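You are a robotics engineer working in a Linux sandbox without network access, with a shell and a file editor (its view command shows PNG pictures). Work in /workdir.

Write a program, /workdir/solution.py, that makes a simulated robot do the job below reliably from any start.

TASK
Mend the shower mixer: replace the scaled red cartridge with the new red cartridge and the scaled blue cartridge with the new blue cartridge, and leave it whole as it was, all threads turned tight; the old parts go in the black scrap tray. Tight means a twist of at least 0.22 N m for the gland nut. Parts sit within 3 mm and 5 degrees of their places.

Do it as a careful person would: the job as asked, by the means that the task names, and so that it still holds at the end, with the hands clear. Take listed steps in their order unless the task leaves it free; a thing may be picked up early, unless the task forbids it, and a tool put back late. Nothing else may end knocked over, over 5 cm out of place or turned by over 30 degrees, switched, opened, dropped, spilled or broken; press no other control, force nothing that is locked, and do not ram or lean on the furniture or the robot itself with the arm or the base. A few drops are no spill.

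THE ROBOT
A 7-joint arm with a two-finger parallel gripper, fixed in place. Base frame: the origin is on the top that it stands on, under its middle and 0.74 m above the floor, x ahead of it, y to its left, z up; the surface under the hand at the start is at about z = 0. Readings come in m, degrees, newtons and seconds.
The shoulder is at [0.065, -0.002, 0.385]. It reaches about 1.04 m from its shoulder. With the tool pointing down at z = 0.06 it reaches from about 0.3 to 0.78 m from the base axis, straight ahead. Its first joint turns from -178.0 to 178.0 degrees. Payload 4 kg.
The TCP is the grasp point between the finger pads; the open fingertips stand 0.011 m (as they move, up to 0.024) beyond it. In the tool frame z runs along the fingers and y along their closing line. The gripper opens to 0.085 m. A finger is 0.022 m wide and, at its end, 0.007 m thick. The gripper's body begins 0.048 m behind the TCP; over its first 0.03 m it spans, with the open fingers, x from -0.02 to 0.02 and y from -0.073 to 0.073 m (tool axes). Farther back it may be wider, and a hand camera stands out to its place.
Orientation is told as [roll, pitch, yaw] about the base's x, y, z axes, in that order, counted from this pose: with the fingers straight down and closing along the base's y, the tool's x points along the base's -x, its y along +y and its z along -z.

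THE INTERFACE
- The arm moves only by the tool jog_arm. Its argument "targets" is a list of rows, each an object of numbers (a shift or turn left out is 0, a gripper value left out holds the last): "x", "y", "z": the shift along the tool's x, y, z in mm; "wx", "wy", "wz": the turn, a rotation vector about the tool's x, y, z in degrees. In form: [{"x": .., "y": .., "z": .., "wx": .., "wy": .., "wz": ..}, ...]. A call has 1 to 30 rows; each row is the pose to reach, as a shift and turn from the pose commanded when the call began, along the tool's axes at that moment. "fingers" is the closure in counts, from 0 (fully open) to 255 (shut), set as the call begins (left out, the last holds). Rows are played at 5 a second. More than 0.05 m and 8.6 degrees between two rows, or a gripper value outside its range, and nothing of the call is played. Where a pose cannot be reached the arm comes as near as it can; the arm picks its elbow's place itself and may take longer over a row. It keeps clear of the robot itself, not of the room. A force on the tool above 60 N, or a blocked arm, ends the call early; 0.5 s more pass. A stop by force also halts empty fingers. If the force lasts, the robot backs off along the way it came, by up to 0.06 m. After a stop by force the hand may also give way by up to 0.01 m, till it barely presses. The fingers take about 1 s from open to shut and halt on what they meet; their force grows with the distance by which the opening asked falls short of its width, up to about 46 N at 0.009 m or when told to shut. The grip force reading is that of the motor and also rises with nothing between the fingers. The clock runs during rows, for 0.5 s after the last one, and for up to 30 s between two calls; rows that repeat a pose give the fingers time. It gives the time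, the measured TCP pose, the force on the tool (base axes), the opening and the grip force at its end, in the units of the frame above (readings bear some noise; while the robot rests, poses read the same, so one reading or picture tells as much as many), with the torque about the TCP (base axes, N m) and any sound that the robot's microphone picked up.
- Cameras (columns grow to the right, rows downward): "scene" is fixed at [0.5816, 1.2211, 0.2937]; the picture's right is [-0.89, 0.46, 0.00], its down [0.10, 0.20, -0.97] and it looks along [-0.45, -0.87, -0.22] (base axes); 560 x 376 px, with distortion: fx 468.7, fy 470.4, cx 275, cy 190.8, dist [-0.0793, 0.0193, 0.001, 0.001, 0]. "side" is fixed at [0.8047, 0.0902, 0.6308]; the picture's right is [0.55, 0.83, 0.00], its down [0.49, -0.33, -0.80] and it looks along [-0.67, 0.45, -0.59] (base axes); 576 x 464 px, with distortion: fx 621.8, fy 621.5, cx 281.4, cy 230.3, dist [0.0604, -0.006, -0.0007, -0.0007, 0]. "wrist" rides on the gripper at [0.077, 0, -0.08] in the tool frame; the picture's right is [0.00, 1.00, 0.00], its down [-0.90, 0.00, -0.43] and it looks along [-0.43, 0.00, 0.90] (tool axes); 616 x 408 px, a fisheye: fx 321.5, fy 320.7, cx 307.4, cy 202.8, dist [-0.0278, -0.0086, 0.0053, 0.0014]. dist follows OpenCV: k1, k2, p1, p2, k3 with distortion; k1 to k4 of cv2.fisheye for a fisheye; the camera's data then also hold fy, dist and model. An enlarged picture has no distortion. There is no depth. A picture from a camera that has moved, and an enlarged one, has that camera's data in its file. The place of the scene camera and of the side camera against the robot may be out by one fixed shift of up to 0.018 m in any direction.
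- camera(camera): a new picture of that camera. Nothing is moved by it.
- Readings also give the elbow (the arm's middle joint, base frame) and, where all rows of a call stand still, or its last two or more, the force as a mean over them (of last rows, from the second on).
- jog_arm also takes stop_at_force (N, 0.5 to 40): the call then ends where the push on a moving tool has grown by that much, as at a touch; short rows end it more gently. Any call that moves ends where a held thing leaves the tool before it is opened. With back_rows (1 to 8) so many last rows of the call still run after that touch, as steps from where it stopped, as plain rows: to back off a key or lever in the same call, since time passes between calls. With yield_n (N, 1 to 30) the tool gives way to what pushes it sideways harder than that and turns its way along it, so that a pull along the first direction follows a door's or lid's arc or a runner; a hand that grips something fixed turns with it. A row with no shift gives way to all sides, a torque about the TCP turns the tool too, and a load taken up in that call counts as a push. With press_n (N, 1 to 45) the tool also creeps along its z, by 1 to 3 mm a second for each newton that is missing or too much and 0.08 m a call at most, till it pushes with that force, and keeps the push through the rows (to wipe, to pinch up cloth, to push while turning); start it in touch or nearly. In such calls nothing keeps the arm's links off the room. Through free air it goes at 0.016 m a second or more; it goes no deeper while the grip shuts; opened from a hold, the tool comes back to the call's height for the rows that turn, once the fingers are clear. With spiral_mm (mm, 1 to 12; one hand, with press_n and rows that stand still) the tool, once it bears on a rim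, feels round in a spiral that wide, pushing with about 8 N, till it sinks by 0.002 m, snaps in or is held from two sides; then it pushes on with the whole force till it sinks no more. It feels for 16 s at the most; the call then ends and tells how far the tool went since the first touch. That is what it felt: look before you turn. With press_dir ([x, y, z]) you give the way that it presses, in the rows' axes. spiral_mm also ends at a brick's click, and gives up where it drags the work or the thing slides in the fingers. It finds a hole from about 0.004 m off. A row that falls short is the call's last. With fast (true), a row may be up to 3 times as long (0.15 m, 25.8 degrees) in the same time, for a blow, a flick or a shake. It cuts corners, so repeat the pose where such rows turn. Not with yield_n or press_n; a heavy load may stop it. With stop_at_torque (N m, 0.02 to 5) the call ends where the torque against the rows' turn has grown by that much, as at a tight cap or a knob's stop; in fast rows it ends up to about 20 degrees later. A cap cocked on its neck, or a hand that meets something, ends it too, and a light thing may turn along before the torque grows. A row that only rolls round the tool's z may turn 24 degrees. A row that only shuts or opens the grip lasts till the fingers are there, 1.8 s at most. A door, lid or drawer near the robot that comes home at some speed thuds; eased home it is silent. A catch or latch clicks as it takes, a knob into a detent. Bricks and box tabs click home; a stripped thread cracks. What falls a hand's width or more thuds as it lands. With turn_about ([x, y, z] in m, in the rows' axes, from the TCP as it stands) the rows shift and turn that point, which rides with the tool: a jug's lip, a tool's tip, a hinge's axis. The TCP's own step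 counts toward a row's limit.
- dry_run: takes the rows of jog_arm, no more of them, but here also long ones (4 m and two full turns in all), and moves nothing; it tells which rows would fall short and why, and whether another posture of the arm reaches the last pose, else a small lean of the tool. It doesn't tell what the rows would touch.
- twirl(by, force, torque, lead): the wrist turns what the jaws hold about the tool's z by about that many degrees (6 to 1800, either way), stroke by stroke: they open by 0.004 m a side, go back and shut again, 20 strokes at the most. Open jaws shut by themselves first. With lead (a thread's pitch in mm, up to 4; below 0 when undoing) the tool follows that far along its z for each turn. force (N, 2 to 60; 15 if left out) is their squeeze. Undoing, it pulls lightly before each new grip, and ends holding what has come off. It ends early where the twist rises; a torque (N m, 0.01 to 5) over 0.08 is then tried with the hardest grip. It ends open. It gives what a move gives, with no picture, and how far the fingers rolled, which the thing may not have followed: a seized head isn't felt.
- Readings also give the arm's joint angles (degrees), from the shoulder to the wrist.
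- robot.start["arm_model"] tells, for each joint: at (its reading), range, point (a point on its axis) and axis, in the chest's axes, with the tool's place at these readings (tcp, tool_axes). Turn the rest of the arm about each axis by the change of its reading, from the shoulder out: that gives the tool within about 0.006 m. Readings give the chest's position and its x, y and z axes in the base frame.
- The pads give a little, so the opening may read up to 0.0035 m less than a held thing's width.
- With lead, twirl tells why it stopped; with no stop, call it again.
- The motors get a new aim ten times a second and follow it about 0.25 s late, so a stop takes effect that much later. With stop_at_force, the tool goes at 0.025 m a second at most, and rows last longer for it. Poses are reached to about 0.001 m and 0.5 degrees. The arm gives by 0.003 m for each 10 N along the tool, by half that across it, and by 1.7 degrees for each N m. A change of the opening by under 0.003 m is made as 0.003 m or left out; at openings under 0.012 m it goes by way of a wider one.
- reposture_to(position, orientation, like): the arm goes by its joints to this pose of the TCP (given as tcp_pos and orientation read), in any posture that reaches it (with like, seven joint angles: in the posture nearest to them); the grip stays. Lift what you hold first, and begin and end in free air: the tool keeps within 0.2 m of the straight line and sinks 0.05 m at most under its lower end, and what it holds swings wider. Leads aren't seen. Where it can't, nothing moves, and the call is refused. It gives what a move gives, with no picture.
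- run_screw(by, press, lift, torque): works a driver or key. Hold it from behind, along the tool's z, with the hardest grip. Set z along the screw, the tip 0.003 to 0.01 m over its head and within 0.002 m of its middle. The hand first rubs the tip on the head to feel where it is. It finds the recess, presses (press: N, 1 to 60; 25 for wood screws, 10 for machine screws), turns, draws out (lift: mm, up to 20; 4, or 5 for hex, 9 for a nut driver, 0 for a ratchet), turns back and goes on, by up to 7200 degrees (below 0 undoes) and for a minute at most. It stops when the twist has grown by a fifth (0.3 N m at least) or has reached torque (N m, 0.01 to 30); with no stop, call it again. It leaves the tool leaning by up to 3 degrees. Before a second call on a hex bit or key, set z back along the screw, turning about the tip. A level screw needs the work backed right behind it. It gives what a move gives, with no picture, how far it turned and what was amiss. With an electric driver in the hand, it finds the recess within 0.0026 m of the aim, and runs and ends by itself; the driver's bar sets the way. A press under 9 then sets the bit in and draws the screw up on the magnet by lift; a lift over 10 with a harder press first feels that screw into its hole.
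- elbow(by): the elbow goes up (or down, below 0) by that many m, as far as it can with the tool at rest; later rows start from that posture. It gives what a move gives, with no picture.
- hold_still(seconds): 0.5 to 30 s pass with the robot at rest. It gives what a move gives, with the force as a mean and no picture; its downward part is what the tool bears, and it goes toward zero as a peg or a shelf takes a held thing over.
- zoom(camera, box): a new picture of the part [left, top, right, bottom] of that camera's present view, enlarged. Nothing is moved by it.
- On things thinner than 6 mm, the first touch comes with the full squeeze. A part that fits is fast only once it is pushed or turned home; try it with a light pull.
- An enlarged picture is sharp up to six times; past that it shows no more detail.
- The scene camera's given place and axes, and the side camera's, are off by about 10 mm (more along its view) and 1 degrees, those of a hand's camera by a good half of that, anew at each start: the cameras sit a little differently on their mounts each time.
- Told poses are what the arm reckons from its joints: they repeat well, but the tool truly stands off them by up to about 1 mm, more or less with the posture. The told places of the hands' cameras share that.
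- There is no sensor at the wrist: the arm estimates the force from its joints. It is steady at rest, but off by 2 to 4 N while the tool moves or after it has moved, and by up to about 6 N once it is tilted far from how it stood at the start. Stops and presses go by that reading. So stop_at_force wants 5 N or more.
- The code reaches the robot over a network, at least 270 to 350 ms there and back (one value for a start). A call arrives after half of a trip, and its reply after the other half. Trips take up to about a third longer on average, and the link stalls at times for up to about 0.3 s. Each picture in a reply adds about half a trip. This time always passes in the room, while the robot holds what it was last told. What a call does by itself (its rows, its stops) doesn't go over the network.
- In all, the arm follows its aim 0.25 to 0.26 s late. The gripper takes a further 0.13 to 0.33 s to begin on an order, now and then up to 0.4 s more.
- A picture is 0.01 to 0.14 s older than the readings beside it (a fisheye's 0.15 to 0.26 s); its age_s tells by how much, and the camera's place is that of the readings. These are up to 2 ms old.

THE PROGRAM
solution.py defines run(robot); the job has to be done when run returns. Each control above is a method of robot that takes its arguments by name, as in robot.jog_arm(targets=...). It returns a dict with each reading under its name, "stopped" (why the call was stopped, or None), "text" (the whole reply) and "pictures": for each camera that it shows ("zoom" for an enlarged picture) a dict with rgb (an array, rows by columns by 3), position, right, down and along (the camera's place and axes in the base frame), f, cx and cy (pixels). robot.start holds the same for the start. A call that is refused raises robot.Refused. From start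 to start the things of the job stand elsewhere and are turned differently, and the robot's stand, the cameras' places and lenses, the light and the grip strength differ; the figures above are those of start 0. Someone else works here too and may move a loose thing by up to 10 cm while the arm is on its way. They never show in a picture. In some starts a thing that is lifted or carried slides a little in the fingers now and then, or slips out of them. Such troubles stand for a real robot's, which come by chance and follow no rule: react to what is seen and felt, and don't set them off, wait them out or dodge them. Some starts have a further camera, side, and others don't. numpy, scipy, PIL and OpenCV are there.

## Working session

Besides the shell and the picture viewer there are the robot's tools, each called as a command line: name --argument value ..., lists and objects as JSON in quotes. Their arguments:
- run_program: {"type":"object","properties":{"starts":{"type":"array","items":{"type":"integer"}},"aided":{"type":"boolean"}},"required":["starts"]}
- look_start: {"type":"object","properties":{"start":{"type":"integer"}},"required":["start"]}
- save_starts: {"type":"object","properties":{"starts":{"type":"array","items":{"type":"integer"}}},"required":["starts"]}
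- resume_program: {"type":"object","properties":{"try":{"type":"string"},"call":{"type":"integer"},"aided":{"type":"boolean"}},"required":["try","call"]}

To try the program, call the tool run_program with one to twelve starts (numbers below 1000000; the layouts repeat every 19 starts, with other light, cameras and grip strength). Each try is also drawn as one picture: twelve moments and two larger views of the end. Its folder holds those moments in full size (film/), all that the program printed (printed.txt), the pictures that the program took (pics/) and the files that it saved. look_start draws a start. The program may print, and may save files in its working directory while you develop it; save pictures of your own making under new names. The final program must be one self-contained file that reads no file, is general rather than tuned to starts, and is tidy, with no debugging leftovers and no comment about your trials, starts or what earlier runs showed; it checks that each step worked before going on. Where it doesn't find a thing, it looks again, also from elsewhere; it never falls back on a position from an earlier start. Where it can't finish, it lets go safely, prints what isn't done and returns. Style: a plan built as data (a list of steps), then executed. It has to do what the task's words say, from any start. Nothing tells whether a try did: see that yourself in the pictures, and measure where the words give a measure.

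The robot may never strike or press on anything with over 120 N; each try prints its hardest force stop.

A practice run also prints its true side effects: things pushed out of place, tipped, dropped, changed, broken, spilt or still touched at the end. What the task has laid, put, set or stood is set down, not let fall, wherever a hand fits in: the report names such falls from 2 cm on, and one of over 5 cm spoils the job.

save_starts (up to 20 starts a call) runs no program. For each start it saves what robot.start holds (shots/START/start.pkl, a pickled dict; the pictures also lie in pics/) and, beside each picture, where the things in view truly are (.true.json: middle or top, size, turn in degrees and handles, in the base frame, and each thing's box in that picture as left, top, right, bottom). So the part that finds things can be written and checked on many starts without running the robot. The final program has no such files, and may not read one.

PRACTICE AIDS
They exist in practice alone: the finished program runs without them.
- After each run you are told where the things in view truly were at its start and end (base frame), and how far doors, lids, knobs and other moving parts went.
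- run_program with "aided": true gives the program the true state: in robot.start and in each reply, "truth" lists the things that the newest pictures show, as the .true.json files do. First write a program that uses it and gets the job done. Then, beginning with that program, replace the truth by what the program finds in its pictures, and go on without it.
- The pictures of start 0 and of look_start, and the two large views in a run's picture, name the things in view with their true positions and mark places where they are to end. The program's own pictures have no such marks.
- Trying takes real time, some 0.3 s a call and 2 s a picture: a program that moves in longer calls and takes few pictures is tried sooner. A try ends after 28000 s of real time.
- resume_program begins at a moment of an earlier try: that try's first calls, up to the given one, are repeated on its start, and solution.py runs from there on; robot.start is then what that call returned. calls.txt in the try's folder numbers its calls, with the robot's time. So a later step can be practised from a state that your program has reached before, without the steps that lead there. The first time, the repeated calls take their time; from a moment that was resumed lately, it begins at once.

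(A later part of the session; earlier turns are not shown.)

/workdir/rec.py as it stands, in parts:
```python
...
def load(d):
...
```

```bash
cd /workdir && cat src/d_things.py src/e_scene.py
```

```text
# ---------------------------------------------------------------- the things of the job

SIDES = {"red": (RED, -0.05), "blue": (BLUE, 0.05)}
STEM_TOP, BOARD_TOP, TRAY_FLOOR = 0.11, 0.008, 0.004


class Thing:
    """Its frame has the origin under its middle and z along its axis; pose is None until it is found.

    marks: (paint, place, area) of patches to find it by; a pair of a red and a blue one gives its direction.
    rests: the ways in which it can lie on a level top, upright first.
    symmetry: the turn about its axis that leaves it looking the same, 0 for a round thing."""

    marks, rests, symmetry = (), (np.eye(4),), 0
    fitted = scrapped = False

    def __init__(self, name, *solids):
        self.name, self.shape, self.pose = name, Shape(*solids), None

    @property
    def place(self):
        return self.pose[:3, 3]

    @property
    def upright(self):
        return self.pose[2, 2] > 0.95


class Part(Thing):
    """A thing that goes on the mixer.

    seat: its pose on the mixer.  width: what the fingers close on.
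    hold: the height above its foot of the TCP in the usual grip from above.
    spots: heights along its axis at which the pads may take it when it does not stand upright."""

    seat = width = hold = spots = None


class Body(Thing):
    symmetry = 360

    def __init__(self):
        solids = [prism(rectangle(0.2383, 0.0986), 0, 0.008, spacing=0.004, rims=[1]),
                  lathe([(0.0142, -0.1016), (0.0142, 0.1016)], BRASS, shift(z=0.024) @ turn(y=90),
                        spacing=0.004, rims=[]),
                  lathe([(0.0117, 0), (0.0117, 0.045)], BRASS, shift(z=0.024) @ turn(x=-90), rims=[1])]
        for paint, x in SIDES.values():
            solids += [lathe([(0.0089, 0.009)], paint, shift(x, -0.0341)),
                       lathe([(0.0145, 0.1016), (0.0145, 0.1156)], paint, shift(z=0.024) @ turn(y=90 * np.sign(x))),
                       lathe([(0.0152, 0.024), (0.0152, 0.06)], BRASS, shift(x), rims=[1])]
        super().__init__("mixer", *solids)


class Tray(Thing):
    marks, symmetry = [(DARK, (0, 0, 0.016), 0.015)], 180

    def __init__(self):
        super().__init__("scrap tray", prism(rectangle(0.13, 0.11, 0.012), 0, 0.028, DARK, spacing=0.004))


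class Handle(Part):
    width, hold, spots = 0.042, 0.027, (0.016,)
    rests = (np.eye(4), shift(z=0.021) @ turn(y=90), shift(z=0.036) @ turn(y=180))

    def __init__(self, side):
        paint, x = SIDES[side]
        super().__init__(side + " handle", lathe([(0.021, 0), (0.021, 0.033), (0.018, 0.036)]),
                         lathe([(0.0129, 0.0362)], paint))
        self.marks = [(paint, (0, 0, 0.036), 0.0005), (PLAIN, (0, 0, 0.018), 0.002)]
        self.seat = shift(x, 0, 0.083)


class Plate(Part):
    width, hold, spots, symmetry, seat = 0.056, 0.022, (), 360, shift(z=0.071)
    marks = [(RED, (-0.083, 0, 0.01), 0.00015), (BLUE, (0.083, 0, 0.01), 0.00015)]

    def __init__(self):
        super().__init__("cover plate", prism(rectangle(0.19, 0.0558), 0, 0.01, spacing=0.004),
                         *[lathe([(0.0069, 0.0105)], paint, shift(1.66 * x)) for paint, x in SIDES.values()],
                         *[lathe([(0.0073, 0.01)], PLAIN, shift(x)) for _, x in SIDES.values()])


class Nut(Part):
    width, hold, spots, symmetry = 0.039, 0.025, (0.011,), 60
    marks = [(BRASS, (0, 0, 0.011), 0.0016)]
    rests = (np.eye(4), shift(z=0.0195) @ turn(y=90), shift(z=0.022) @ turn(y=180))

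    def __init__(self, side):
        super().__init__(side + " gland nut", prism(polygon(6, 0.0225, 30), 0, 0.022, BRASS),
                         lathe([(0.007, 0.022)]), lathe([(0.0157, 0)], PLAIN, turn(x=180)))
        self.seat = shift(SIDES[side][1], 0, 0.049)


class Cartridge(Part):
    width, hold, spots = 0.012, 0.062, (0.047, 0.053)
    rests = (np.eye(4), shift(z=0.0173) @ turn(y=99.5))

    def __init__(self, age, side):
        paint, x = SIDES[side]
        metal = BRASS if age == "new" else PLAIN
        super().__init__(f"{age} {side} cartridge", lathe([(0.01, 0), (0.01, 0.02)], metal, rims=[0]),
                         lathe([(0.0134, 0.0205), (0.0134, 0.0248)], paint),
                         lathe([(0.006, 0.025), (0.006, 0.069), (0.0052, 0.07)], metal, rims=[1, 2]))
        self.marks = [(paint, (0, 0, 0.023), 0.0003)]
        self.seat = shift(x, 0, 0.04)


MIXER_MARKS = [[(RED, (-x, y, z), area), (BLUE, (x, y, z), area)] for x, y, z, area in (
    (0.05, 0, 0.119, 0.0005), (0.083, 0, 0.081, 0.00015), (0.05, -0.034, 0.009, 0.00025), (0.109, 0, 0.028, 0.0004))]


# ---------------------------------------------------------------- what the camera has seen

CELL, CORNER, CELLS = 0.005, np.array([-0.35, -0.55]), (300, 340)
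ON_A_TOP = np.array([0.01, 0.01, 0.0007, 0.1, 0.1, 6])


def cell_of(points):
    index = np.clip(((points[..., :2] - CORNER) / CELL).astype(int), 0, np.array(CELLS) - 1)
    return index[..., 0], index[..., 1]


def chroma(rgb):
    return np.log((rgb[..., [0, 2]] + 4) / (rgb[..., [1]] + 4))


class Scene:
    """Where the things are and where the table is bare, from the wrist camera's pictures."""

    def __init__(self):
        self.mount = Mount()
        self.mixer, self.tray = Body(), Tray()
        self.parts = [Plate()]
        for side in SIDES:
            self.parts += [Handle(side), Nut(side), Cartridge("scaled", side), Cartridge("new", side)]
        for part in self.parts:
            part.fitted = not part.name.startswith("new")
        self.cells = level(CORNER + CELL * (np.indices(CELLS).reshape(2, -1).T + 0.5), 0)
        self.bare, self.wooden, self.paper, self.tall = (np.zeros(CELLS, bool) for _ in range(4))
        self.table_colour = None

    def part(self, name):
        return next(part for part in self.parts if part.name == name)

    def known(self, *but):
        return [thing for thing in [self.mixer, self.tray] + self.parts if thing.pose is not None and thing not in but]

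    def in_front(self, thing):
        """The things that may hide a thing; those on the mixer count as the mixer's own."""
        return [other for other in self.known(thing, self.tray) if not (thing is self.mixer and other.fitted)]

    def on_mixer(self, part):
        return part.seat if part.pose is None else inverse(self.mixer.pose) @ part.pose

    def shape_of(self, thing):
        if thing is not self.mixer:
            return thing.shape
        return Shape(*thing.shape.pieces, *[piece.moved(self.on_mixer(part))
                                            for part in self.parts if part.fitted for piece in part.shape.pieces])

    def put(self, thing, pose):
        if thing is self.mixer:
            for part in self.parts:
                if part.fitted:
                    part.pose = pose @ self.on_mixer(part)
        elif thing is self.tray:
            for part in self.parts:
                if part.scrapped:
                    part.pose = pose @ inverse(thing.pose) @ part.pose
        thing.pose = pose

    def refine(self, thing, pose, views, spread=ON_A_TOP, **options):
        spread = spread * [1, 1, 1, 1, 1, bool(thing.symmetry) or pose[2, 2] < 0.9]
        middle = apply(pose, thing.shape.corners.mean(axis=0))
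        return Fit(self.shape_of(thing), pose, shift(*middle), spread, views, self.in_front(thing), **options)

    def track(self, thing, view, span=0.012):
        """The best fit of a thing close to where it was."""
        turns = (0, -3, 3) if thing.symmetry or not thing.upright else (0,)
        pose = self.levelled(thing, thing.pose)
        guesses = [shift(*thing.place) @ turn(z=by) @ shift(*-thing.place) @ pose for by in turns]
        poses = search(self.shape_of(thing), guesses, span, view, self.in_front(thing), keep=2)
        return max((self.refine(thing, guess, [view]) for guess in poses + [pose]), key=lambda fit: fit.score)

    def settle(self, part, views):
        """The best fit of a part on the mixer, which leaves it a little play."""
        pose, others = part.pose, self.in_front(part)
        if part.symmetry == 60:
            turned = [pose @ turn(z=by) for by in range(-30, 30, 4)]
            pose = (search(part.shape, turned, 0.0005, views[0], others, keep=1) + [pose])[0]
        spread = np.array([0.0007, 0.0007, 0.0004, 0.1, 0.1, 2 * bool(part.symmetry)])
        return Fit(part.shape, pose, part.pose, spread, views, others, reaches=(3, 2, 2))

    @staticmethod
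    def in_hand(part, views):
        """The best fit of a held part, which may have slid and swung between the fingers."""
        hand, spread = views[0].hand, np.array([0.002, 0.0004, 0.002, 0.2, 1.0, 0.2 * bool(part.symmetry)])
        best = Fit(part.shape, part.pose, hand, spread, views[:1])
        guesses = [hand @ shift(z=z) @ turn(y=swing) @ inverse(hand) @ part.pose
                   for z in (0, 0.005, 0.01, 0.015) for swing in (0, -3, 3, -7, 7, -12, 12, -20, 20)]
        for pose in search(part.shape, guesses, 0.003, views[0], plane=hand @ turn(x=90), keep=4):
            fit = Fit(part.shape, pose, hand, spread * [1, 1, 1, 1, 2, 1], views[:1])
            if fit.score > 1.15 * best.score:
                best = fit
        return Fit(part.shape, best.pose, hand, spread, views, reaches=(3, 2, 2)) if len(views) > 1 else best

    @staticmethod
    def levelled(thing, pose):
        """The nearest pose in which the thing rests on a level top."""
        rest = min(thing.rests, key=lambda rest: abs(rest[2, 2] - pose[2, 2]))
        yaw = heading(pose[:3, 1]) - 90 if abs(rest[2, 2]) > 0.9 else heading(pose[:3, 2])
        top = min((0, TRAY_FLOOR, BOARD_TOP), key=lambda z: abs(z + rest[2, 3] - pose[2, 3]))
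        return standing(pose[0, 3], pose[1, 3], top, yaw) @ rest

    def patches(self, view, paint):
        if paint == PLAIN:
            mask = ndimage.binary_fill_holes(~self.table_like(cv2.GaussianBlur(view.rgb, (0, 0), 1)) & view.clear)
            mask = ndimage.binary_opening(mask, iterations=2)
        elif paint == DARK:
            grey, _, light = self.against_table(cv2.GaussianBlur(view.rgb, (0, 0), 1.5))
            mask = (light < 0.25) | ((light < 0.8) & (grey > 0.07))
            mask = ndimage.binary_opening(ndimage.binary_fill_holes(mask & view.clear), iterations=3)
        else:
            mask = view.tints[..., paint - 1] > {RED: 0.18, BLUE: 0.12, BRASS: 0.5}[paint]
        return view.blobs(mask)

    def sightings(self, thing, view, mark, z):
        """Places at a height where the view shows a patch like the mark that no known thing accounts for."""
        places = []
        for pixel, size in self.patches(view, mark[0]):
            place = view.ground(pixel, z)
            area = size * np.sum((place - view.eye) ** 2)
            if 0.2 < area / mark[2] < 2.5 and 0.2 < np.linalg.norm(place[:2] - SHOULDER[:2]) < 1.0:
                below = np.array([view.ground(pixel, z - 0.004)])
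                if not any(other.shape.hides(other.pose, below, view.eye)[0] for other in self.in_front(thing)):
                    places.append(place)
        return places

    def guesses(self, thing, view):
        """Groups of poses that the coloured patches of a view suggest."""
        if thing.symmetry == 360:
            for marks in MIXER_MARKS if thing is self.mixer else [thing.marks]:
                reds, blues = (self.sightings(thing, view, mark, mark[1][2]) for mark in marks)
                x, y, _ = marks[1][1]
                for red, blue in ((red, blue) for red in reds for blue in blues):
                    if abs(np.linalg.norm(blue - red) / (2 * x) - 1) < 0.12:
                        yield [standing(*(red + blue)[:2] / 2, 0, heading(blue - red) + by) @ shift(y=-y)
                               for by in (0, -2, 2)]
            return
        for mark, rest in ((mark, rest) for mark in thing.marks for rest in thing.rests):
            point = apply(rest, mark[1])
            yaws = range(0, 360, 10) if abs(rest[2, 2]) < 0.9 else range(0, max(thing.symmetry, 1), 6)
            for place in self.sightings(thing, view, mark, point[2] + BOARD_TOP / 2):
                for top in (0,) if thing is self.tray else (0, BOARD_TOP):
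                    x, y, _ = view.ground(view.project(place), top + point[2])
                    yield [standing(x, y, top, yaw) @ shift(-point[0], -point[1]) @ rest for yaw in yaws]

    def discover(self, thing, views, together=True):
        """The best fit of a thing anywhere in the views, or None."""
        shape, others, fits = self.shape_of(thing), self.in_front(thing), []
        for view in views:
            for guesses in self.guesses(thing, view):
                for pose in search(shape, guesses, 0.015 if thing is self.tray else 0.007, view, others, keep=1):
                    fit = self.refine(thing, pose, [view])
                    if together and len(views) > 1 and fit.score > 0.3:
                        fit = self.refine(thing, fit.pose, views)
                    fits.append(fit)
        return max(fits, key=lambda fit: fit.score * min(1, fit.count / 100) ** 0.5, default=None)

    def calibrate(self, views):
        """Finds the camera's true seat on the hand from views of the mixer; gives the misfit in sigmas."""
        shape, rough, seen = self.shape_of(self.mixer), self.mixer.pose, []
        slack = np.diag(np.array([0.0004] * 3 + [0.1] * 3) ** 2)
        for view in views:
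            for pose in search(shape, [rough @ turn(z=by) for by in (0, -2, 2)], 0.02, view, keep=1):
                fit = Fit(shape, pose, pose, np.array([0.01] * 3 + [1, 1, 3]), [view], reaches=(8, 6, 4, 3, 2, 2))
                if fit.score > 0.4 and fit.count > 300:
                    scatter = np.linalg.inv(fit.certainty + 1e-6 * np.eye(6)) * 4 + slack
                    seen.append((view, inverse(view.pose) @ fit.pose, np.linalg.cholesky(np.linalg.inv(scatter)).T))
        if len(seen) < 3:
            return np.inf

        def mixer(p):
            return standing(rough[0, 3] + p[6], rough[1, 3] + p[7], p[8], heading(rough[:3, 0]) + p[9])

        def misfit(p):
            parts = [weight @ untwist(inverse(mixer(p)) @ view.told @ twist(p[:6]) @ pose) for view, pose, weight in seen]
            return np.r_[np.hstack(parts), p[:3] / 0.01, p[3:6] / 1.0, p[8] / 0.0005]

        best = least_squares(misfit, np.zeros(10), x_scale=[1e-3] * 3 + [0.3] * 3 + [1e-3] * 3 + [0.3], loss="soft_l1")
        self.mount.error = twist(best.x[:6])
        self.put(self.mixer, mixer(best.x))
        for view in views:
            view.mask_hand()
        return float(np.sqrt(np.mean(best.fun ** 2)))

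    def open_ground(self, view, cells):
        """The colours of the cells in a view, and which of them it shows."""
        pixels = view.project(cells)
        shown = view.shows(pixels)
        for thing in self.known():
            shown[shown] = ~thing.shape.hides(thing.pose, cells[shown], view.eye)
        pixels = np.clip(pixels.round().astype(int), 0, np.array(view.clear.shape[::-1]) - 1)
        return cv2.GaussianBlur(view.rgb, (0, 0), 1.5)[pixels[:, 1], pixels[:, 0]], shown

    def learn_table(self, views):
        """Takes the commonest colour round the mixer for the table's."""
        ring = self.cells[np.linalg.norm(self.cells - self.mixer.place, axis=1) < 0.15]
        colours = np.vstack([colours[shown] for colours, shown in (self.open_ground(view, ring) for view in views)])
        tints = chroma(colours)
        alike = np.linalg.norm(tints[::25, None] - tints, axis=2) < 0.03
        self.table_colour = np.median(colours[alike[alike.sum(axis=1).argmax()]], axis=0)

    def against_table(self, rgb):
        """How much less green, how much warmer and how many times brighter than the table a colour is."""
        red, blue = np.moveaxis(chroma(rgb) - chroma(self.table_colour), -1, 0)
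        return red + blue, red - blue, rgb[..., 1] / self.table_colour[1]

    def table_like(self, rgb):
        grey, warm, light = self.against_table(rgb)
        return (np.abs(grey) < 0.055) & (np.abs(warm) < 0.18) & (light > 0.3)

    def map_ground(self, view):
        colours, shown = self.open_ground(view, self.cells)
        grey, warm, light = (layer.reshape(CELLS) for layer in self.against_table(colours))
        shown = shown.reshape(CELLS)
        paper = shown & (grey > 0.06) & (grey < 0.25) & (warm > -0.05) & (warm < 0.3) & (light > 0.6)
        self.bare |= ndimage.binary_opening(shown & self.table_like(colours).reshape(CELLS), iterations=2)
        self.wooden |= ndimage.binary_opening(shown & (warm > 0.35), iterations=7)
        self.paper |= ndimage.binary_closing(ndimage.binary_opening(paper, iterations=2), iterations=8)
        self.tall = ndimage.binary_opening(self.paper & ~self.wooden & ~self.bare, iterations=3)

    def is_bare(self, view, part, pose):
        """Whether the view still shows bare table where a part is to stand; forgets the spot if not."""
        flat = apply(pose, part.shape.corners)[:, :2]
        near = self.cells[np.linalg.norm(self.cells[:, :2] - flat.mean(axis=0), axis=1) < 0.14]
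        hull = cv2.convexHull(flat.astype(np.float32))
        cells = near[[cv2.pointPolygonTest(hull, (x, y), True) > -0.015 for x, y, _ in near]]
        colours, shown = self.open_ground(view, cells)
        grey, warm, light = self.against_table(colours)
        taken = shown & ((np.abs(grey) > 0.15) | (np.abs(warm) > 0.35))
        if taken.sum() < 12:
            return True
        self.bare[cell_of(cells[taken])] = False
        return False

    def heights(self, *but):
        """The height of the known things over each cell."""
        tops = np.zeros(CELLS, np.float32)
        for thing in self.known(*but):
            for solid in thing.shape.solids:
                corners = apply(thing.pose, solid.corners)
                hull = cv2.convexHull(np.column_stack(cell_of(corners)[::-1]).astype(np.int32))
                tops = np.maximum(tops, cv2.fillConvexPoly(np.zeros_like(tops), hull, float(corners[:, 2].max())))
        return ndimage.grey_dilation(tops, 3)

    def spots(self, part, rest, near):
        """Poses for a part on bare table, each with a cost; roomy ones close to a point cost least."""
        room = ndimage.distance_transform_edt(self.bare & (self.heights(part) == 0)) * CELL
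        shelter = ndimage.distance_transform_edt(~self.tall) * CELL
        places = self.cells.reshape(*CELLS, 3)[::3, ::3].reshape(-1, 3)
        radius = np.linalg.norm(places[:, :2] - SHOULDER[:2], axis=1)
        places = places[(radius > 0.33) & (radius < 0.68)]
        middle = apply(rest, (part.shape.corners.min(axis=0) + part.shape.corners.max(axis=0)) / 2)
        beyond = max(np.ptp(apply(rest, part.shape.corners)[:, 0]) / 2 - 0.025, 0)
        found = []
        for yaw in range(0, 360, 15 if beyond or part.symmetry else 30):
            cells = cell_of(places[:, None] + np.linspace(-beyond, beyond, 5)[:, None] * direction(yaw))
            clearance, sheltered = room[cells].min(axis=1), shelter[cells].min(axis=1)
            costs = (4 * np.linalg.norm(places[:, :2] - near[:2], axis=1) + 30 * np.maximum(0.065 - clearance, 0)
                     + 15 * np.maximum(0.14 - sheltered, 0))
            roomy = np.flatnonzero(clearance >= 0.042)
            found += [(costs[k], standing(*places[k], yaw) @ shift(-middle[0], -middle[1]) @ rest)
                      for k in roomy[np.argsort(costs[roomy])][:150:15]]
        return sorted(found, key=lambda pair: pair[0])

    def tray_spots(self, part):
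        """Upright poses for a part in the tray, away from what is in there."""
        taken = [other.place for other in self.parts if other.scrapped and other is not part]
        found = []
        for x, y in ((-0.025, 0), (0.025, 0), (0, -0.02), (0, 0.02)):
            place = apply(self.tray.pose, (x, y, TRAY_FLOOR))
            room = min((np.linalg.norm((place - other)[:2]) for other in taken), default=1)
            cost = abs(y) * 25 + 100 * max(0.045 - room, 0) - np.linalg.norm(place - SHOULDER)
            found += [(cost + 1, standing(*place, yaw)) for yaw in range(0, 360, 15)]
        return sorted(found, key=lambda pair: pair[0])

    def in_tray(self, part):
        corners = apply(inverse(self.tray.pose) @ part.pose, part.shape.corners)
        return bool((np.abs(corners.mean(axis=0)[:2]) < [0.055, 0.045]).all() and corners[:, 2].min() < 0.012)
```

```bash
cd /workdir && cat src/x_exp.py src/z_dev.py dev.py t3.py rec.py mont.py; cat shots/0/*.true.json 2>/dev/null | head -5; ls shots/0 shots/0/pics 2>/dev/null; nproc; free -g
```

```text
def P(*a):
    with open('log.txt','a') as f: print(*a,file=f)
def run(robot):
    a=Arm(robot)
    def log(tag):
        r=a.reply; P(tag,r['t'],np.round(a.pose[:3,3]*1000,1),'e',np.round((a.pose-a.aim)[:3,3]*1000,1),'yaw',r['orientation'][2],'dy',round(rotvec(inverse(a.aim)@a.pose)[2],1),'F',r['force'],'T',r['torque'],'gap',r['finger_gap'],'q',[round(r['joint angles'][i]) for i in (0,2,6)],(r['stopped'] or '')[:40],a.heard)
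    def pic(*n):
        r=robot.camera(camera='wrist')
        if n: P('     ',[(t['name'][:10],t.get('centre'),t.get('yaw'),t.get('tilt')) for t in r['truth'] if any(k in t['name'] for k in n)])
    def zoom(box=(188,120,428,360)): robot.zoom(camera='wrist',box=list(box))
    def slow(dz,step=.002,**k):
        n=int(np.ceil(abs(dz)/step)); return a.play([raised(a.aim,dz*(i+1)/n) for i in range(n)],**k)
    def stroke(deg,lead,rate=15,**k):
        n=int(np.ceil(abs(deg)/rate)); s=a.aim
        return a.play([s@turn(z=deg*(i+1)/n)@shift(z=lead*deg/360*(i+1)/n) for i in range(n)],**k)
    t=[t for t in robot.start['truth'] if 'shower' in t['name']][0]
    M=np.array(t['centre']); yaw=t['yaw']; u=direction(yaw); v=direction(yaw+90); red=M-.05*u; blue=M+.05*u
    mode={75:0,70:1,74:2,64:3}[int(yaw)]
    H=lambda p,z,yaw: hand_pose([p[0],p[1],z],yaw)
    az=azimuth(M); Y=yaw-90
    a.move(at_height(a.aim,0.38),H(M,.38,az)); log('start')
    def tolerance(name,ref,zs,depth,offs):
        for dx,dy in offs:
            a.move(at_height(ref,zs)@shift(dx/1000,dy/1000),step=.01); slow(-depth,stop_at_force=6); log(f'{name} {dx} {dy}')
            a.move(at_height(a.aim,zs),step=.01)
    park=[M-.13*v-.05*u,M-.13*v+.05*u]
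    for h,q in zip((red,blue),park):
        a.move(H(h,.16,Y)); pic(); a.move(H(h,.11,Y)); a.grip(0); log('handle'); ref=a.pose.copy()
        a.move(H(h,.15,Y),step=.01); pic()
        if mode==0 and h is red: tolerance('H',ref,.143,.02,[(1,0),(-1,0),(2,0),(-2,0),(0,2),(0,-2),(3,0),(0,3)]); pic('red top','body')
        a.move(H(h,.15,Y),H(q,.15,Y),H(q,.032,Y)); slow(-.008,stop_at_force=6); a.grip(.06); a.move(H(q,.11,Y)); pic(); a.move(H(q,.15,Y))
    a.grip(.085); a.move(H(M,.15,yaw)); pic(); a.move(H(M,.088,yaw)); a.grip(0); ref=a.pose.copy(); a.move(H(M,.135,yaw),step=.01); pic()
    if mode==1: tolerance('P',ref,.131,.018,[(1,0),(-1,0),(2,0),(-2,0),(0,1),(0,-1),(0,2),(3,0)]); pic('plate','body')
    Q=M-.21*v; a.move(H(M,.135,yaw),H(Q,.135,yaw),H(Q,.03,yaw)); slow(-.015,stop_at_force=6); log('plate'); a.grip(.07); a.move(H(Q,.15,yaw)); pic()
    if mode<2:
        a.move(H(red,.15,Y)); pic(); a.move(H(red,.074,Y)); a.grip(0); log('gripped')
        for j in range(5): stroke(-3,.002,3); log('undo')
        stroke(-60,.002); log('undo')
        stroke(50,.002); log('in')
        for j in range(30):
            stroke(3,.002,3); log('tight')
            if a.torque[2]>(.6,1.0)[mode] or a.heard: break
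        pic('nut','body'); a.grip(.06); log('open'); pic('nut','body'); a.move(at_height(a.aim,.15))
        a.move(H(blue,.15,Y)); a.move(H(blue,.074,Y)); a.grip(0); log('gripped')
        for rate,lim in ((15,.3),(6,.3),(3,.3),(6,.4)):
            stroke(-90,.002); log('undo')
            stroke(90 if rate==3 else 150,.002,rate,stop_at_torque=lim); log(f'stop {rate} {lim}'); P(a.reply['text'][:300])
            a.read(robot.hold_still(seconds=1)); log('still')
        pic('nut','body'); a.grip(.06); log('open'); a.move(at_height(a.aim,.15))
        return
    a.move(H(red,.15,Y)); pic(); a.move(H(red,.15,Y-60)); a.move(H(red,.074,Y-60)); a.grip(0); log('gripped')
    for k in range(4):
        stroke(-300,.002,stop_at_torque=.7); log('undo')
        if k<3: a.grip(.056); stroke(300,0,22); a.grip(0)
    slow(.006,stop_at_force=8); log('pull'); a.move(at_height(a.aim,.135),step=.015); stroke(240,0,22); pic('nut','body'); ref=a.pose.copy()
    if mode==2:
        for dx,dy in [(0,0),(1,0),(-1,0),(0,1),(0,-1),(2,0),(-2,0),(0,2),(0,-2),(3,0)]:
            a.move(at_height(ref,.135)@shift(dx/1000,dy/1000),step=.01); slow(-.06,.004,stop_at_force=6); log(f'N {dx} {dy}')
            a.move(at_height(a.aim,.135),step=.02)
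        pic('nut','body')
    q=M-.13*v-.14*u
    a.move(H(q,.135,Y),H(q,.032,Y)); slow(-.012,stop_at_force=6); log('nut down'); a.grip(.06); a.move(H(q,.11,Y)); pic('nut'); zoom(); a.move(H(q,.15,Y))
    a.move(H(red,.15,Y)); pic(); zoom(); a.move(H(red,.102,Y)); a.grip(0); log('cart'); ref=a.pose.copy(); a.move(at_height(a.aim,.132),step=.01); pic('scaled','body'); zoom((228,90,388,250))
    if mode==3:
        tolerance('C',ref,.127,.022,[(0,0),(1,0),(-1,0),(0,1),(0,-1),(2,0),(-2,0),(0,2),(0,-2),(3,0)]); pic('scaled','body')
    q=M-.13*v+.14*u
    a.move(at_height(a.aim,.18),H(q,.18,Y),H(q,.07,Y)); slow(-.012,stop_at_force=6); log('cart down'); a.grip(.06); a.move(H(q,.12,Y)); pic('scaled'); a.move(H(q,.16,Y),H(red,.15,Y)); pic(); zoom((228,90,388,250))


import pickle as _pickle, time as _time
class _Rec:
    def __init__(s, robot):
        s._r = robot; s.start = robot.start; s.Refused = robot.Refused; s._f = open('rec.pkl', 'wb'); s._t = _time.time()
        s._put('start', {}, robot.start)
    def _put(s, name, kw, r):
        d = dict(r)
        d['pictures'] = {k: {a: (b if a != 'rgb' else None) for a, b in p.items()} for k, p in r.get('pictures', {}).items()}
        _pickle.dump((name, kw, d, _time.time() - s._t), s._f); s._f.flush()
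    def __getattr__(s, name):
        def call(**kw):
            r = getattr(s._r, name)(**kw); s._put(name, kw, r); s.last = r
            return r
        return call
_run = run
def run(robot):
    _run(_Rec(robot))
import numpy as np,time,glob,sys
exec(''.join(open(f).read() for f in sorted(glob.glob('src/[a-h]_*.py'))),globals())
import rec; np.set_printoptions(suppress=True,linewidth=160)
def views(run,mount):
    R=rec.load(run); a=Arm.__new__(Arm); out=[]; truth=[]
    for n,kw,r,t in R:
        if 'tcp_pos' in r: a.read(r)
        for c,p in r['pictures'].items():
            if c in('wrist','zoom'):
                rec.fill(r); v=View(p,a.pose.copy(),a.gap,mount); v.file=p['file']
                if c=='wrist': truth=r.get('truth',[])
                v.truth=truth; v.zoom=c=='zoom'; out.append(v)
    return out
def draw(v,items,scale=2,fits=()):
    im=cv2.resize(v.rgb[:,:,::-1].astype(np.uint8),None,fx=scale,fy=scale,interpolation=cv2.INTER_CUBIC)
    cs,_=cv2.findContours(v.clear.astype(np.uint8),cv2.RETR_LIST,cv2.CHAIN_APPROX_NONE)
    cv2.drawContours(im,[(c*scale).astype(np.int32) for c in cs],-1,(255,0,255),1)
    for t in items:
        o=Outline(v,t.shape,t.pose,t.pose,[x for x in items if x is not t and not isinstance(x,Tray)])
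        if len(o)==0: continue
        m,s=o.match(2)
        for p,mm,ss in zip(o.pixels,m,s):
            q=(p+.5)*scale-.5
            cv2.circle(im,(int(q[0]*16),int(q[1]*16)),12,(0,255,0) if ss>.5 and abs(mm)<1 else (0,255,255) if ss>.5 else (0,0,255),-1,cv2.LINE_AA,4)
    return im
def groundmap(sc):
    im=np.zeros(CELLS+(3,),np.uint8); im[sc.paper]=(160,160,160); im[sc.wooden]=(40,60,90); im[sc.bare]=(60,160,60); im[sc.tall]=(255,255,255)
    for t in sc.known():
        for s in t.shape.solids:
            i,j=cell_of(apply(t.pose,s.corners)); cv2.fillConvexPoly(im,cv2.convexHull(np.c_[j,i].astype(np.int32)),(0,140,255))
    return im[::-1,::-1].copy()
def tr(truth,name):
    for t in truth:
        if name in t['name']: return t
def fmt(p): return f"{np.round(p[:3,3]*1000,1)} yaw {heading(p[:3,0] if p[2,2]>.9 else p[:3,2]):.1f} tilt {angle(p[:3,2],UP):.1f}"
from dev import *
maps=[]
for s in (0,1,2,4,8):
    sc=Scene(); V=[v for v in views(f'runs/008_start{s}',sc.mount) if not v.zoom]; T=sum((v.truth for v in V),[]); t0=time.time()
    sv=V[1:4]; cal=V[4:7]; hov=V[7:]; q=tr(T,'shower')
    sc.put(sc.mixer,standing(*q['centre'][:2],0,q['yaw']))
    for k in range(2): m=sc.calibrate(sv+cal)
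    for v in V: v.mask_hand()
    sc.learn_table(sv+cal); print(s,'table',sc.table_colour)
    f=sc.discover(sc.tray,sv+cal); print('  tray',f.score,f.count,fmt(f.pose)); sc.put(sc.tray,f.pose)
    f=sc.track(sc.tray,hov[2]); print('    ',f.score,f.count,fmt(f.pose))
    for v,n in zip(hov,('new red','new blue')):
        p=sc.part(n+' cartridge'); q=tr(T,n); sc.put(p,standing(*q['centre'][:2],.008)); f=sc.track(p,v); print('  ',n,round(f.score,2),f.count,fmt(f.pose),q['centre'])
    for v in sv+cal: sc.map_ground(v)
    t0=time.time()
    for n in ('red handle','blue handle','cover plate','red gland nut'):
        p=sc.part(n); c,pose=sc.spots(p,np.eye(4),sc.mixer.place)[0]; p.fitted=False; sc.put(p,pose); print('   ',n,round(c,2),fmt(pose))
    print(time.time()-t0)
    maps.append(groundmap(sc))
cv2.imwrite('tmp/m.png',np.hstack(maps))
import pickle,glob,os,cv2,numpy as np
def load(d):
    out=[]
    with open(d+'/rec.pkl','rb') as f:
        while True:
            try: out.append(pickle.load(f))
            except EOFError: break
    files=sorted(glob.glob(d+'/pics/*.png'),key=lambda f:int(os.path.basename(f).split('_')[0]))
    need=sum(len(r[2]['pictures']) for r in out[1:])
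    rest=[f for f in files if not os.path.basename(f).startswith('000_')]
    rest=rest[len(rest)-need:]; i=0
    for k,(n,kw,r,t) in enumerate(out):
        for c,p in r['pictures'].items():
            if k==0: p['file']=d+f'/pics/000_{c}.png'
            else: p['file']=rest[i]; i+=1
    return out
def fill(r):
    for p in r['pictures'].values():
        if p['rgb'] is None and os.path.exists(p['file']): p['rgb']=cv2.imread(p['file'])[:,:,::-1].copy()
    return r
import sys,cv2,numpy as np,os
def mont(files,out,cols=3,w=616):
    ims=[]
    for f in files:
        im=cv2.imread(f); s=w/im.shape[1]; im=cv2.resize(im,None,fx=s,fy=s,interpolation=cv2.INTER_AREA if s<1 else cv2.INTER_CUBIC)
        im=im[:,:w]; im=np.pad(im,((0,0),(0,w-im.shape[1]),(0,0)))
        cv2.putText(im,os.path.basename(f)[:-4],(5,16),0,0.5,(0,255,255),1); ims.append(im)
    rows=[]
    for i in range(0,len(ims),cols):
        r=ims[i:i+cols]; h=max(x.shape[0] for x in r)
        r=[np.pad(x,((0,h-x.shape[0]),(0,0),(0,0))) for x in r]
        while len(r)<min(cols,len(ims)): r.append(np.zeros((h,w,3),np.uint8))
        rows.append(np.hstack(r))
    cv2.imwrite(out,np.vstack(rows))
if __name__=='__main__':
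    mont(sys.argv[3:],'tmp/m.png',int(sys.argv[1]),int(sys.argv[2]))
shots/0:
pics
start.pkl

shots/0/pics:
000_scene.json
000_scene.png
000_scene.true.json
000_side.json
000_side.png
000_side.true.json
000_wrist.json
000_wrist.png
000_wrist.true.json
2
               total        used        free      shared  buff/cache   available
Mem:               3           0           3           0           0           3
Swap:              0           0           0
```

View /workdir/start0/pics/000_side.png

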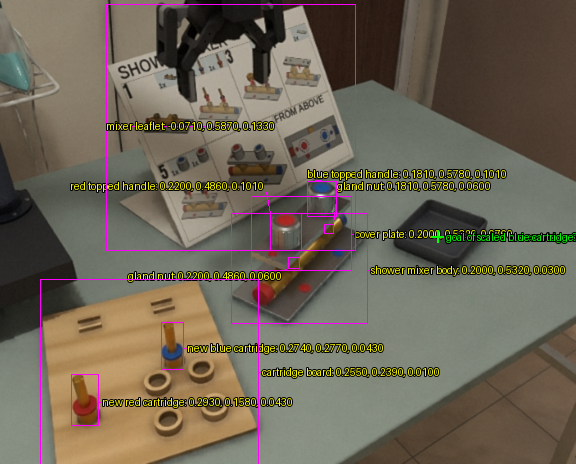

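```bash
cd /workdir && cat > tmp/lay.py <<'E'
import json,glob,numpy as np,pickle
for s in list(range(24))+[28,41,1000,1001,1002]:
    T={}
    for f in glob.glob(f'shots/{s}/pics/*.true.json'):
        d=json.load(open(f))
        for t in (d if isinstance(d,list) else d.get('things',d)): T[t['name']]=t
    def p(n):
        for k,t in T.items():
            if n in k:
                c=t.get('centre') or t.get('top'); r=np.hypot(c[0]-.06,c[1]); a=np.degrees(np.arctan2(c[1],c[0]-.06))
                return f"r{r:.2f} a{a:.0f} z{c[2]:.3f} y{t.get('yaw',0):.0f} t{t.get('tilt',0):.0f}"
        return '-'
    print(s,'| M',p('shower'),'| R',p('new red'),'| B',p('new blue'),'| T',p('tray')[:11],'| L',p('leaflet')[:11],'| Bd',p('board')[:11])
print(json.dumps(T,indent=0)[:100]); 
for k,t in T.items(): print(k,t)
E
python3 tmp/lay.py
```

```text
0 | M r0.55 a75 z0.030 y113 t0 | R r0.28 a34 z0.043 y-48 t0 | B r0.35 a52 z0.043 y155 t0 | T r0.79 a75 z | L r0.60 a103  | Bd r0.31 a51 z
1 | M r0.68 a43 z0.030 y87 t0 | R r0.44 a24 z0.043 y105 t0 | B r0.40 a33 z0.043 y-71 t0 | T r0.82 a61 z | L r0.51 a90 z | Bd -
2 | M r0.60 a48 z0.030 y-149 t0 | R r0.85 a32 z0.043 y-24 t0 | B r0.73 a31 z0.043 y147 t0 | T r0.44 a68 z | L - | Bd -
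3 | M r0.55 a72 z0.030 y80 t0 | R r0.32 a35 z0.043 y-97 t0 | B r0.51 a39 z0.011 y100 t99 | T r0.81 a77 z | L r0.58 a102  | Bd -
4 | M r0.54 a12 z0.030 y-177 t0 | R r0.83 a-2 z0.043 y-58 t0 | B r0.78 a1 z0.043 y-120 t0 | T r0.38 a34 z | L r0.47 a-22  | Bd -
5 | M r0.57 a57 z0.030 y118 t0 | R r0.45 a19 z0.043 y119 t0 | B r0.53 a29 z0.043 y-89 t0 | T r0.80 a64 z | L r0.59 a94 z | Bd -
6 | M r0.64 a56 z0.030 y36 t0 | R r0.49 a20 z0.043 y-132 t0 | B r0.55 a29 z0.043 y98 t0 | T r0.84 a67 z | L r0.55 a90 z | Bd r0.40 a29 z
7 | M r0.50 a56 z0.030 y75 t0 | R r0.31 a21 z0.043 y165 t0 | B r0.29 a37 z0.043 y-67 t0 | T r0.70 a71 z | L - | Bd r0.29 a27 z
8 | M r0.55 a2 z0.030 y123 t0 | R r0.83 a-13 z0.043 y-154 t0 | B r0.80 a-9 z0.043 y-124 t0 | T r0.45 a27 z | L r0.35 a-24  | Bd r0.78 a-15 
9 | M r0.53 a60 z0.030 y70 t0 | R r0.42 a26 z0.043 y14 t0 | B r0.50 a34 z0.035 y112 t0 | T r0.74 a68 z | L r0.56 a96 z | Bd -
10 | M r0.51 a59 z0.030 y75 t0 | R r0.43 a7 z0.043 y40 t0 | B r0.38 a26 z0.043 y95 t0 | T r0.75 a66 z | L - | Bd r0.37 a18 z
11 | M r0.55 a79 z0.030 y87 t0 | R r0.39 a27 z0.043 y115 t0 | B r0.50 a43 z0.043 y-118 t0 | T r0.78 a77 z | L r0.57 a104  | Bd r0.33 a45 z
12 | M r0.53 a79 z0.030 y91 t0 | R r0.29 a33 z0.043 y-120 t0 | B r0.46 a50 z0.035 y-82 t0 | T r0.80 a82 z | L r0.59 a103  | Bd -
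13 | M r0.63 a51 z0.030 y80 t0 | R r0.27 a22 z0.043 y46 t0 | B r0.45 a18 z0.035 y179 t0 | T r0.68 a70 z | L r0.51 a89 z | Bd r0.28 a27 z
14 | M r0.67 a47 z0.030 y79 t0 | R r0.51 a18 z0.043 y-105 t0 | B r0.48 a34 z0.043 y-99 t0 | T r0.85 a67 z | L - | Bd r0.45 a29 z
15 | M r0.53 a65 z0.030 y74 t0 | R r0.36 a29 z0.043 y-22 t0 | B r0.44 a32 z0.043 y17 t0 | T r0.78 a66 z | L r0.53 a95 z | Bd -
16 | M r0.58 a55 z0.030 y-177 t0 | R r0.72 a37 z0.043 y-44 t0 | B r0.77 a47 z0.043 y60 t0 | T r0.43 a78 z | L - | Bd -
17 | M r0.58 a64 z0.030 y64 t0 | R r0.39 a29 z0.043 y153 t0 | B r0.44 a37 z0.043 y86 t0 | T r0.84 a68 z | L r0.53 a92 z | Bd -
18 | M r0.67 a51 z0.030 y70 t0 | R r0.52 a18 z0.043 y-113 t0 | B r0.57 a24 z0.035 y132 t0 | T r0.83 a66 z | L - | Bd r0.41 a31 z
19 | M r0.55 a75 z0.030 y113 t0 | R r0.28 a34 z0.043 y-48 t0 | B r0.35 a52 z0.043 y155 t0 | T r0.79 a75 z | L - | Bd r0.31 a51 z
20 | M r0.68 a43 z0.030 y87 t0 | R r0.44 a24 z0.043 y105 t0 | B r0.40 a33 z0.043 y-71 t0 | T r0.82 a61 z | L - | Bd r0.37 a27 z
21 | M r0.60 a48 z0.030 y-149 t0 | R r0.85 a32 z0.043 y-24 t0 | B r0.73 a31 z0.043 y147 t0 | T r0.44 a68 z | L r0.31 a2 z0 | Bd r0.76 a30 z
22 | M r0.55 a72 z0.030 y80 t0 | R r0.32 a35 z0.043 y-97 t0 | B r0.51 a39 z0.011 y100 t99 | T r0.81 a77 z | L r0.58 a102  | Bd r0.29 a46 z
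23 | M r0.54 a12 z0.030 y-177 t0 | R r0.83 a-2 z0.043 y-58 t0 | B r0.78 a1 z0.043 y-120 t0 | T r0.38 a34 z | L - | Bd -
28 | M r0.53 a60 z0.030 y70 t0 | R r0.42 a26 z0.043 y14 t0 | B r0.50 a34 z0.035 y112 t0 | T r0.74 a68 z | L r0.56 a96 z | Bd -
41 | M r0.55 a72 z0.030 y80 t0 | R r0.32 a35 z0.043 y-97 t0 | B r0.51 a39 z0.011 y100 t99 | T r0.81 a77 z | L r0.58 a102  | Bd r0.29 a46 z
1000 | M r0.53 a79 z0.030 y91 t0 | R r0.29 a33 z0.043 y-120 t0 | B r0.46 a50 z0.035 y-82 t0 | T r0.80 a82 z | L r0.59 a103  | Bd -
1001 | M r0.63 a51 z0.030 y80 t0 | R r0.27 a22 z0.043 y46 t0 | B r0.45 a18 z0.035 y179 t0 | T r0.68 a70 z | L - | Bd r0.28 a27 z
1002 | M r0.67 a47 z0.030 y79 t0 | R r0.51 a18 z0.043 y-105 t0 | B r0.48 a34 z0.043 y-99 t0 | T r0.85 a67 z | L - | Bd r0.45 a29 z
{
"shower mixer body": {
"name": "shower mixer body",
"centre": [
0.515,
0.489,
0.03
],
"size": [
0.
shower mixer body {'name': 'shower mixer body', 'centre': [0.515, 0.489, 0.03], 'size': [0.24, 0.1, 0.06], 'yaw': 79.0, 'tilt': 0, 'foot_top_z': [0.0, 0.06], 'box': [188, 233, 321, 297]}
new red cartridge {'name': 'new red cartridge', 'centre': [0.548, 0.161, 0.043], 'size': [0.027, 0.027, 0.07], 'yaw': -105.0, 'tilt': 0, 'foot_top_z': [0.008, 0.078], 'box': [104, 204, 118, 238]}
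new blue cartridge {'name': 'new blue cartridge', 'centre': [0.452, 0.269, 0.043], 'size': [0.027, 0.027, 0.07], 'yaw': -99.0, 'tilt': 0, 'foot_top_z': [0.008, 0.078], 'box': [173, 200, 186, 232]}
cover plate {'name': 'cover plate', 'centre': [0.515, 0.489, 0.076], 'size': [0.19, 0.056, 0.01], 'yaw': 79.0, 'tilt': 0, 'foot_top_z': [0.071, 0.081], 'box': [204, 214, 304, 251]}
gland nut {'name': 'gland nut', 'centre': [0.525, 0.538, 0.06], 'size': [0.039, 0.045, 0.022], 'yaw': 79.0, 'tilt': 0, 'foot_top_z': [0.049, 0.071], 'box': [260, 243, 286, 256]}
red topped handle {'name': 'red topped handle', 'centre': [0.505, 0.44, 0.101], 'size': [0.042, 0.042, 0.036], 'yaw': 79.0, 'tilt': 0, 'foot_top_z': [0.083, 0.119], 'box': [219, 198, 243, 224]}
blue topped handle {'name': 'blue topped handle', 'centre': [0.525, 0.538, 0.101], 'size': [0.042, 0.042, 0.036], 'yaw': 79.0, 'tilt': 0, 'foot_top_z': [0.083, 0.119], 'box': [260, 209, 286, 237]}
black scrap tray {'name': 'black scrap tray', 'top': [0.387, 0.786, 0.004], 'size': [0.116, 0.096], 'yaw': 56.0}
cartridge board {'name': 'cartridge board', 'centre': [0.455, 0.22, 0.01], 'size': [0.22, 0.28, 0.02], 'yaw': 91.0, 'tilt': 0, 'foot_top_z': [0.0, 0.02], 'box': [78, 203, 219, 265]}
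```

```bash
cd /workdir && python3 mont.py 4 420 $(for s in 0 1 2 3 4 5 6 7 8 9 10 11 12 13 14 15 16 17 18; do echo shots/$s/pics/000_scene.png; done) && ls runs/010_start7 runs/010_start7/pics | head -40
```

```text
runs/010_start7:
calls.txt
film
film.png
log.txt
pics
printed.txt
rec.pkl
solution.py

runs/010_start7/pics:
000_scene.json
000_scene.png
000_side.json
000_side.png
000_wrist.json
000_wrist.png
004_wrist.json
004_wrist.png
009_wrist.json
009_wrist.png
041_wrist.json
041_wrist.png
048_wrist.json
048_wrist.png
051_wrist.json
051_wrist.png
056_wrist.json
056_wrist.png
063_wrist.json
063_wrist.png
068_wrist.json
068_wrist.png
073_wrist.json
073_wrist.png
079_wrist.json
079_wrist.png
082_wrist.json
082_wrist.png
109_wrist.json
```

View /workdir/tmp/m.png

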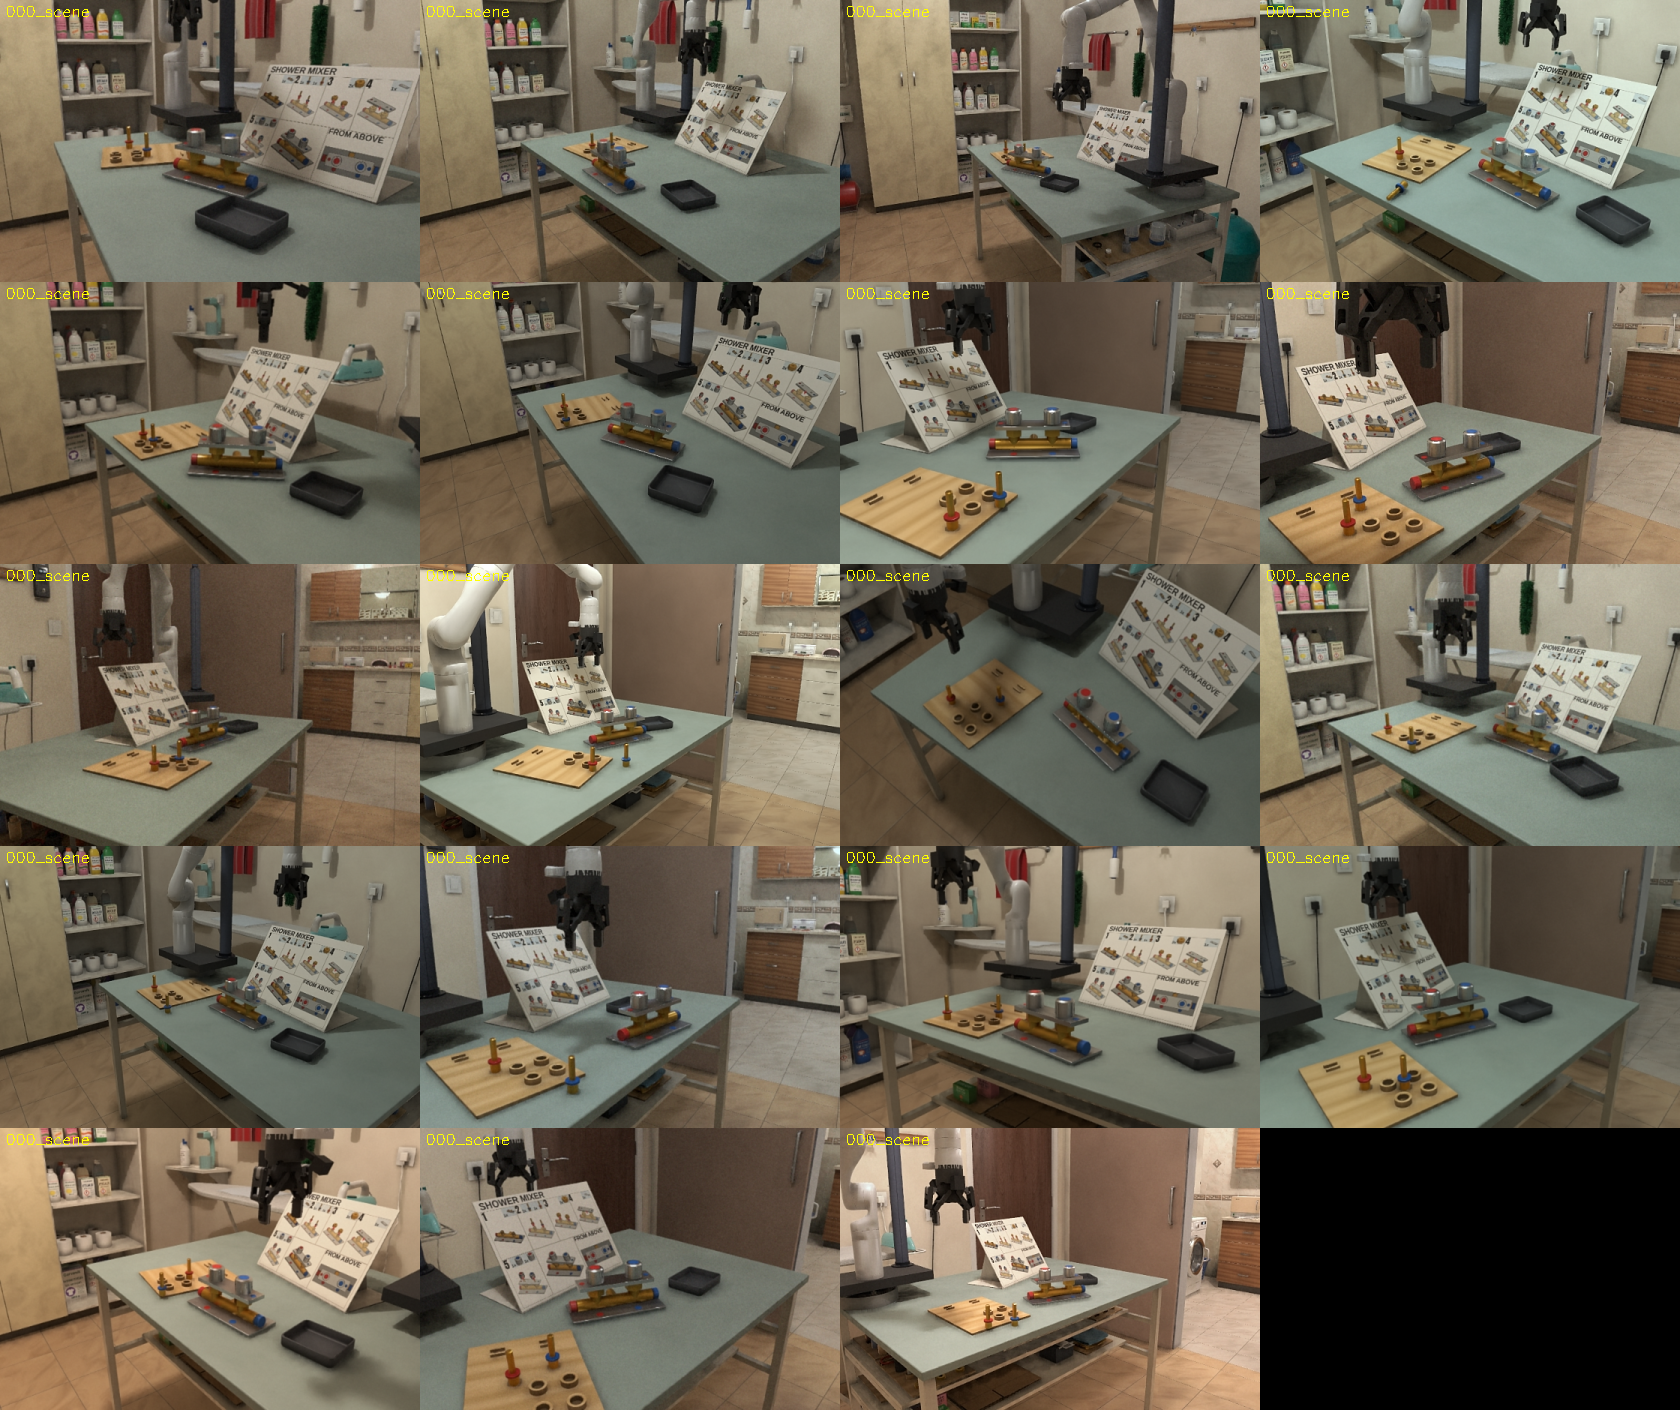

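```bash
cd /workdir && cat runs/010_start9/printed.txt | head -30; python3 - <<'E'
import pickle
s=pickle.load(open('shots/0/start.pkl','rb'))
print(s.keys()); print(s['arm_model'])
E
```

```text
dict_keys(['stopped', 'text', 't', 'tcp_pos', 'orientation', 'force', 'torque', 'finger_gap', 'grasp_force', 'joint angles', 'elbow', 'chest position', 'chest axes', 'pictures', 'arm_model'])
{'at': [65.01, 21.15, -6.46, 93.64, 2.56, 65.28, 107.96], 'range': [[-175.0, 175.0], [-126.0, 126.0], [-175.0, 175.0], [2.0, 145.0], [-175.0, 175.0], [-117.0, 117.0], [-175.0, 175.0]], 'point': [[0.06, 0.0, -0.1283], [0.0649, -0.0023, 0.0], [0.1027, 0.0639, 0.1962], [0.1288, 0.1347, 0.3927], [0.1809, 0.3171, 0.306], [0.2103, 0.4088, 0.2619], [0.2102, 0.409, 0.0944]], 'axis': [[0.0, 0.0, 1.0], [-0.9064, 0.4224, 0.0], [-0.1524, -0.3271, -0.9326], [-0.945, 0.3246, 0.0406], [-0.2792, -0.8649, 0.417], [-0.9517, 0.3072, 0.0], [-0.0004, -0.0012, 1.0]], 'slides': [False, False, False, False, False, False, False], 'tcp': [0.2103, 0.4092, -0.0476], 'tool_axes': [[-1.0, -0.0011, -0.0004], [-0.0011, 1.0, 0.0012], [0.0004, 0.0012, -1.0]]}
```

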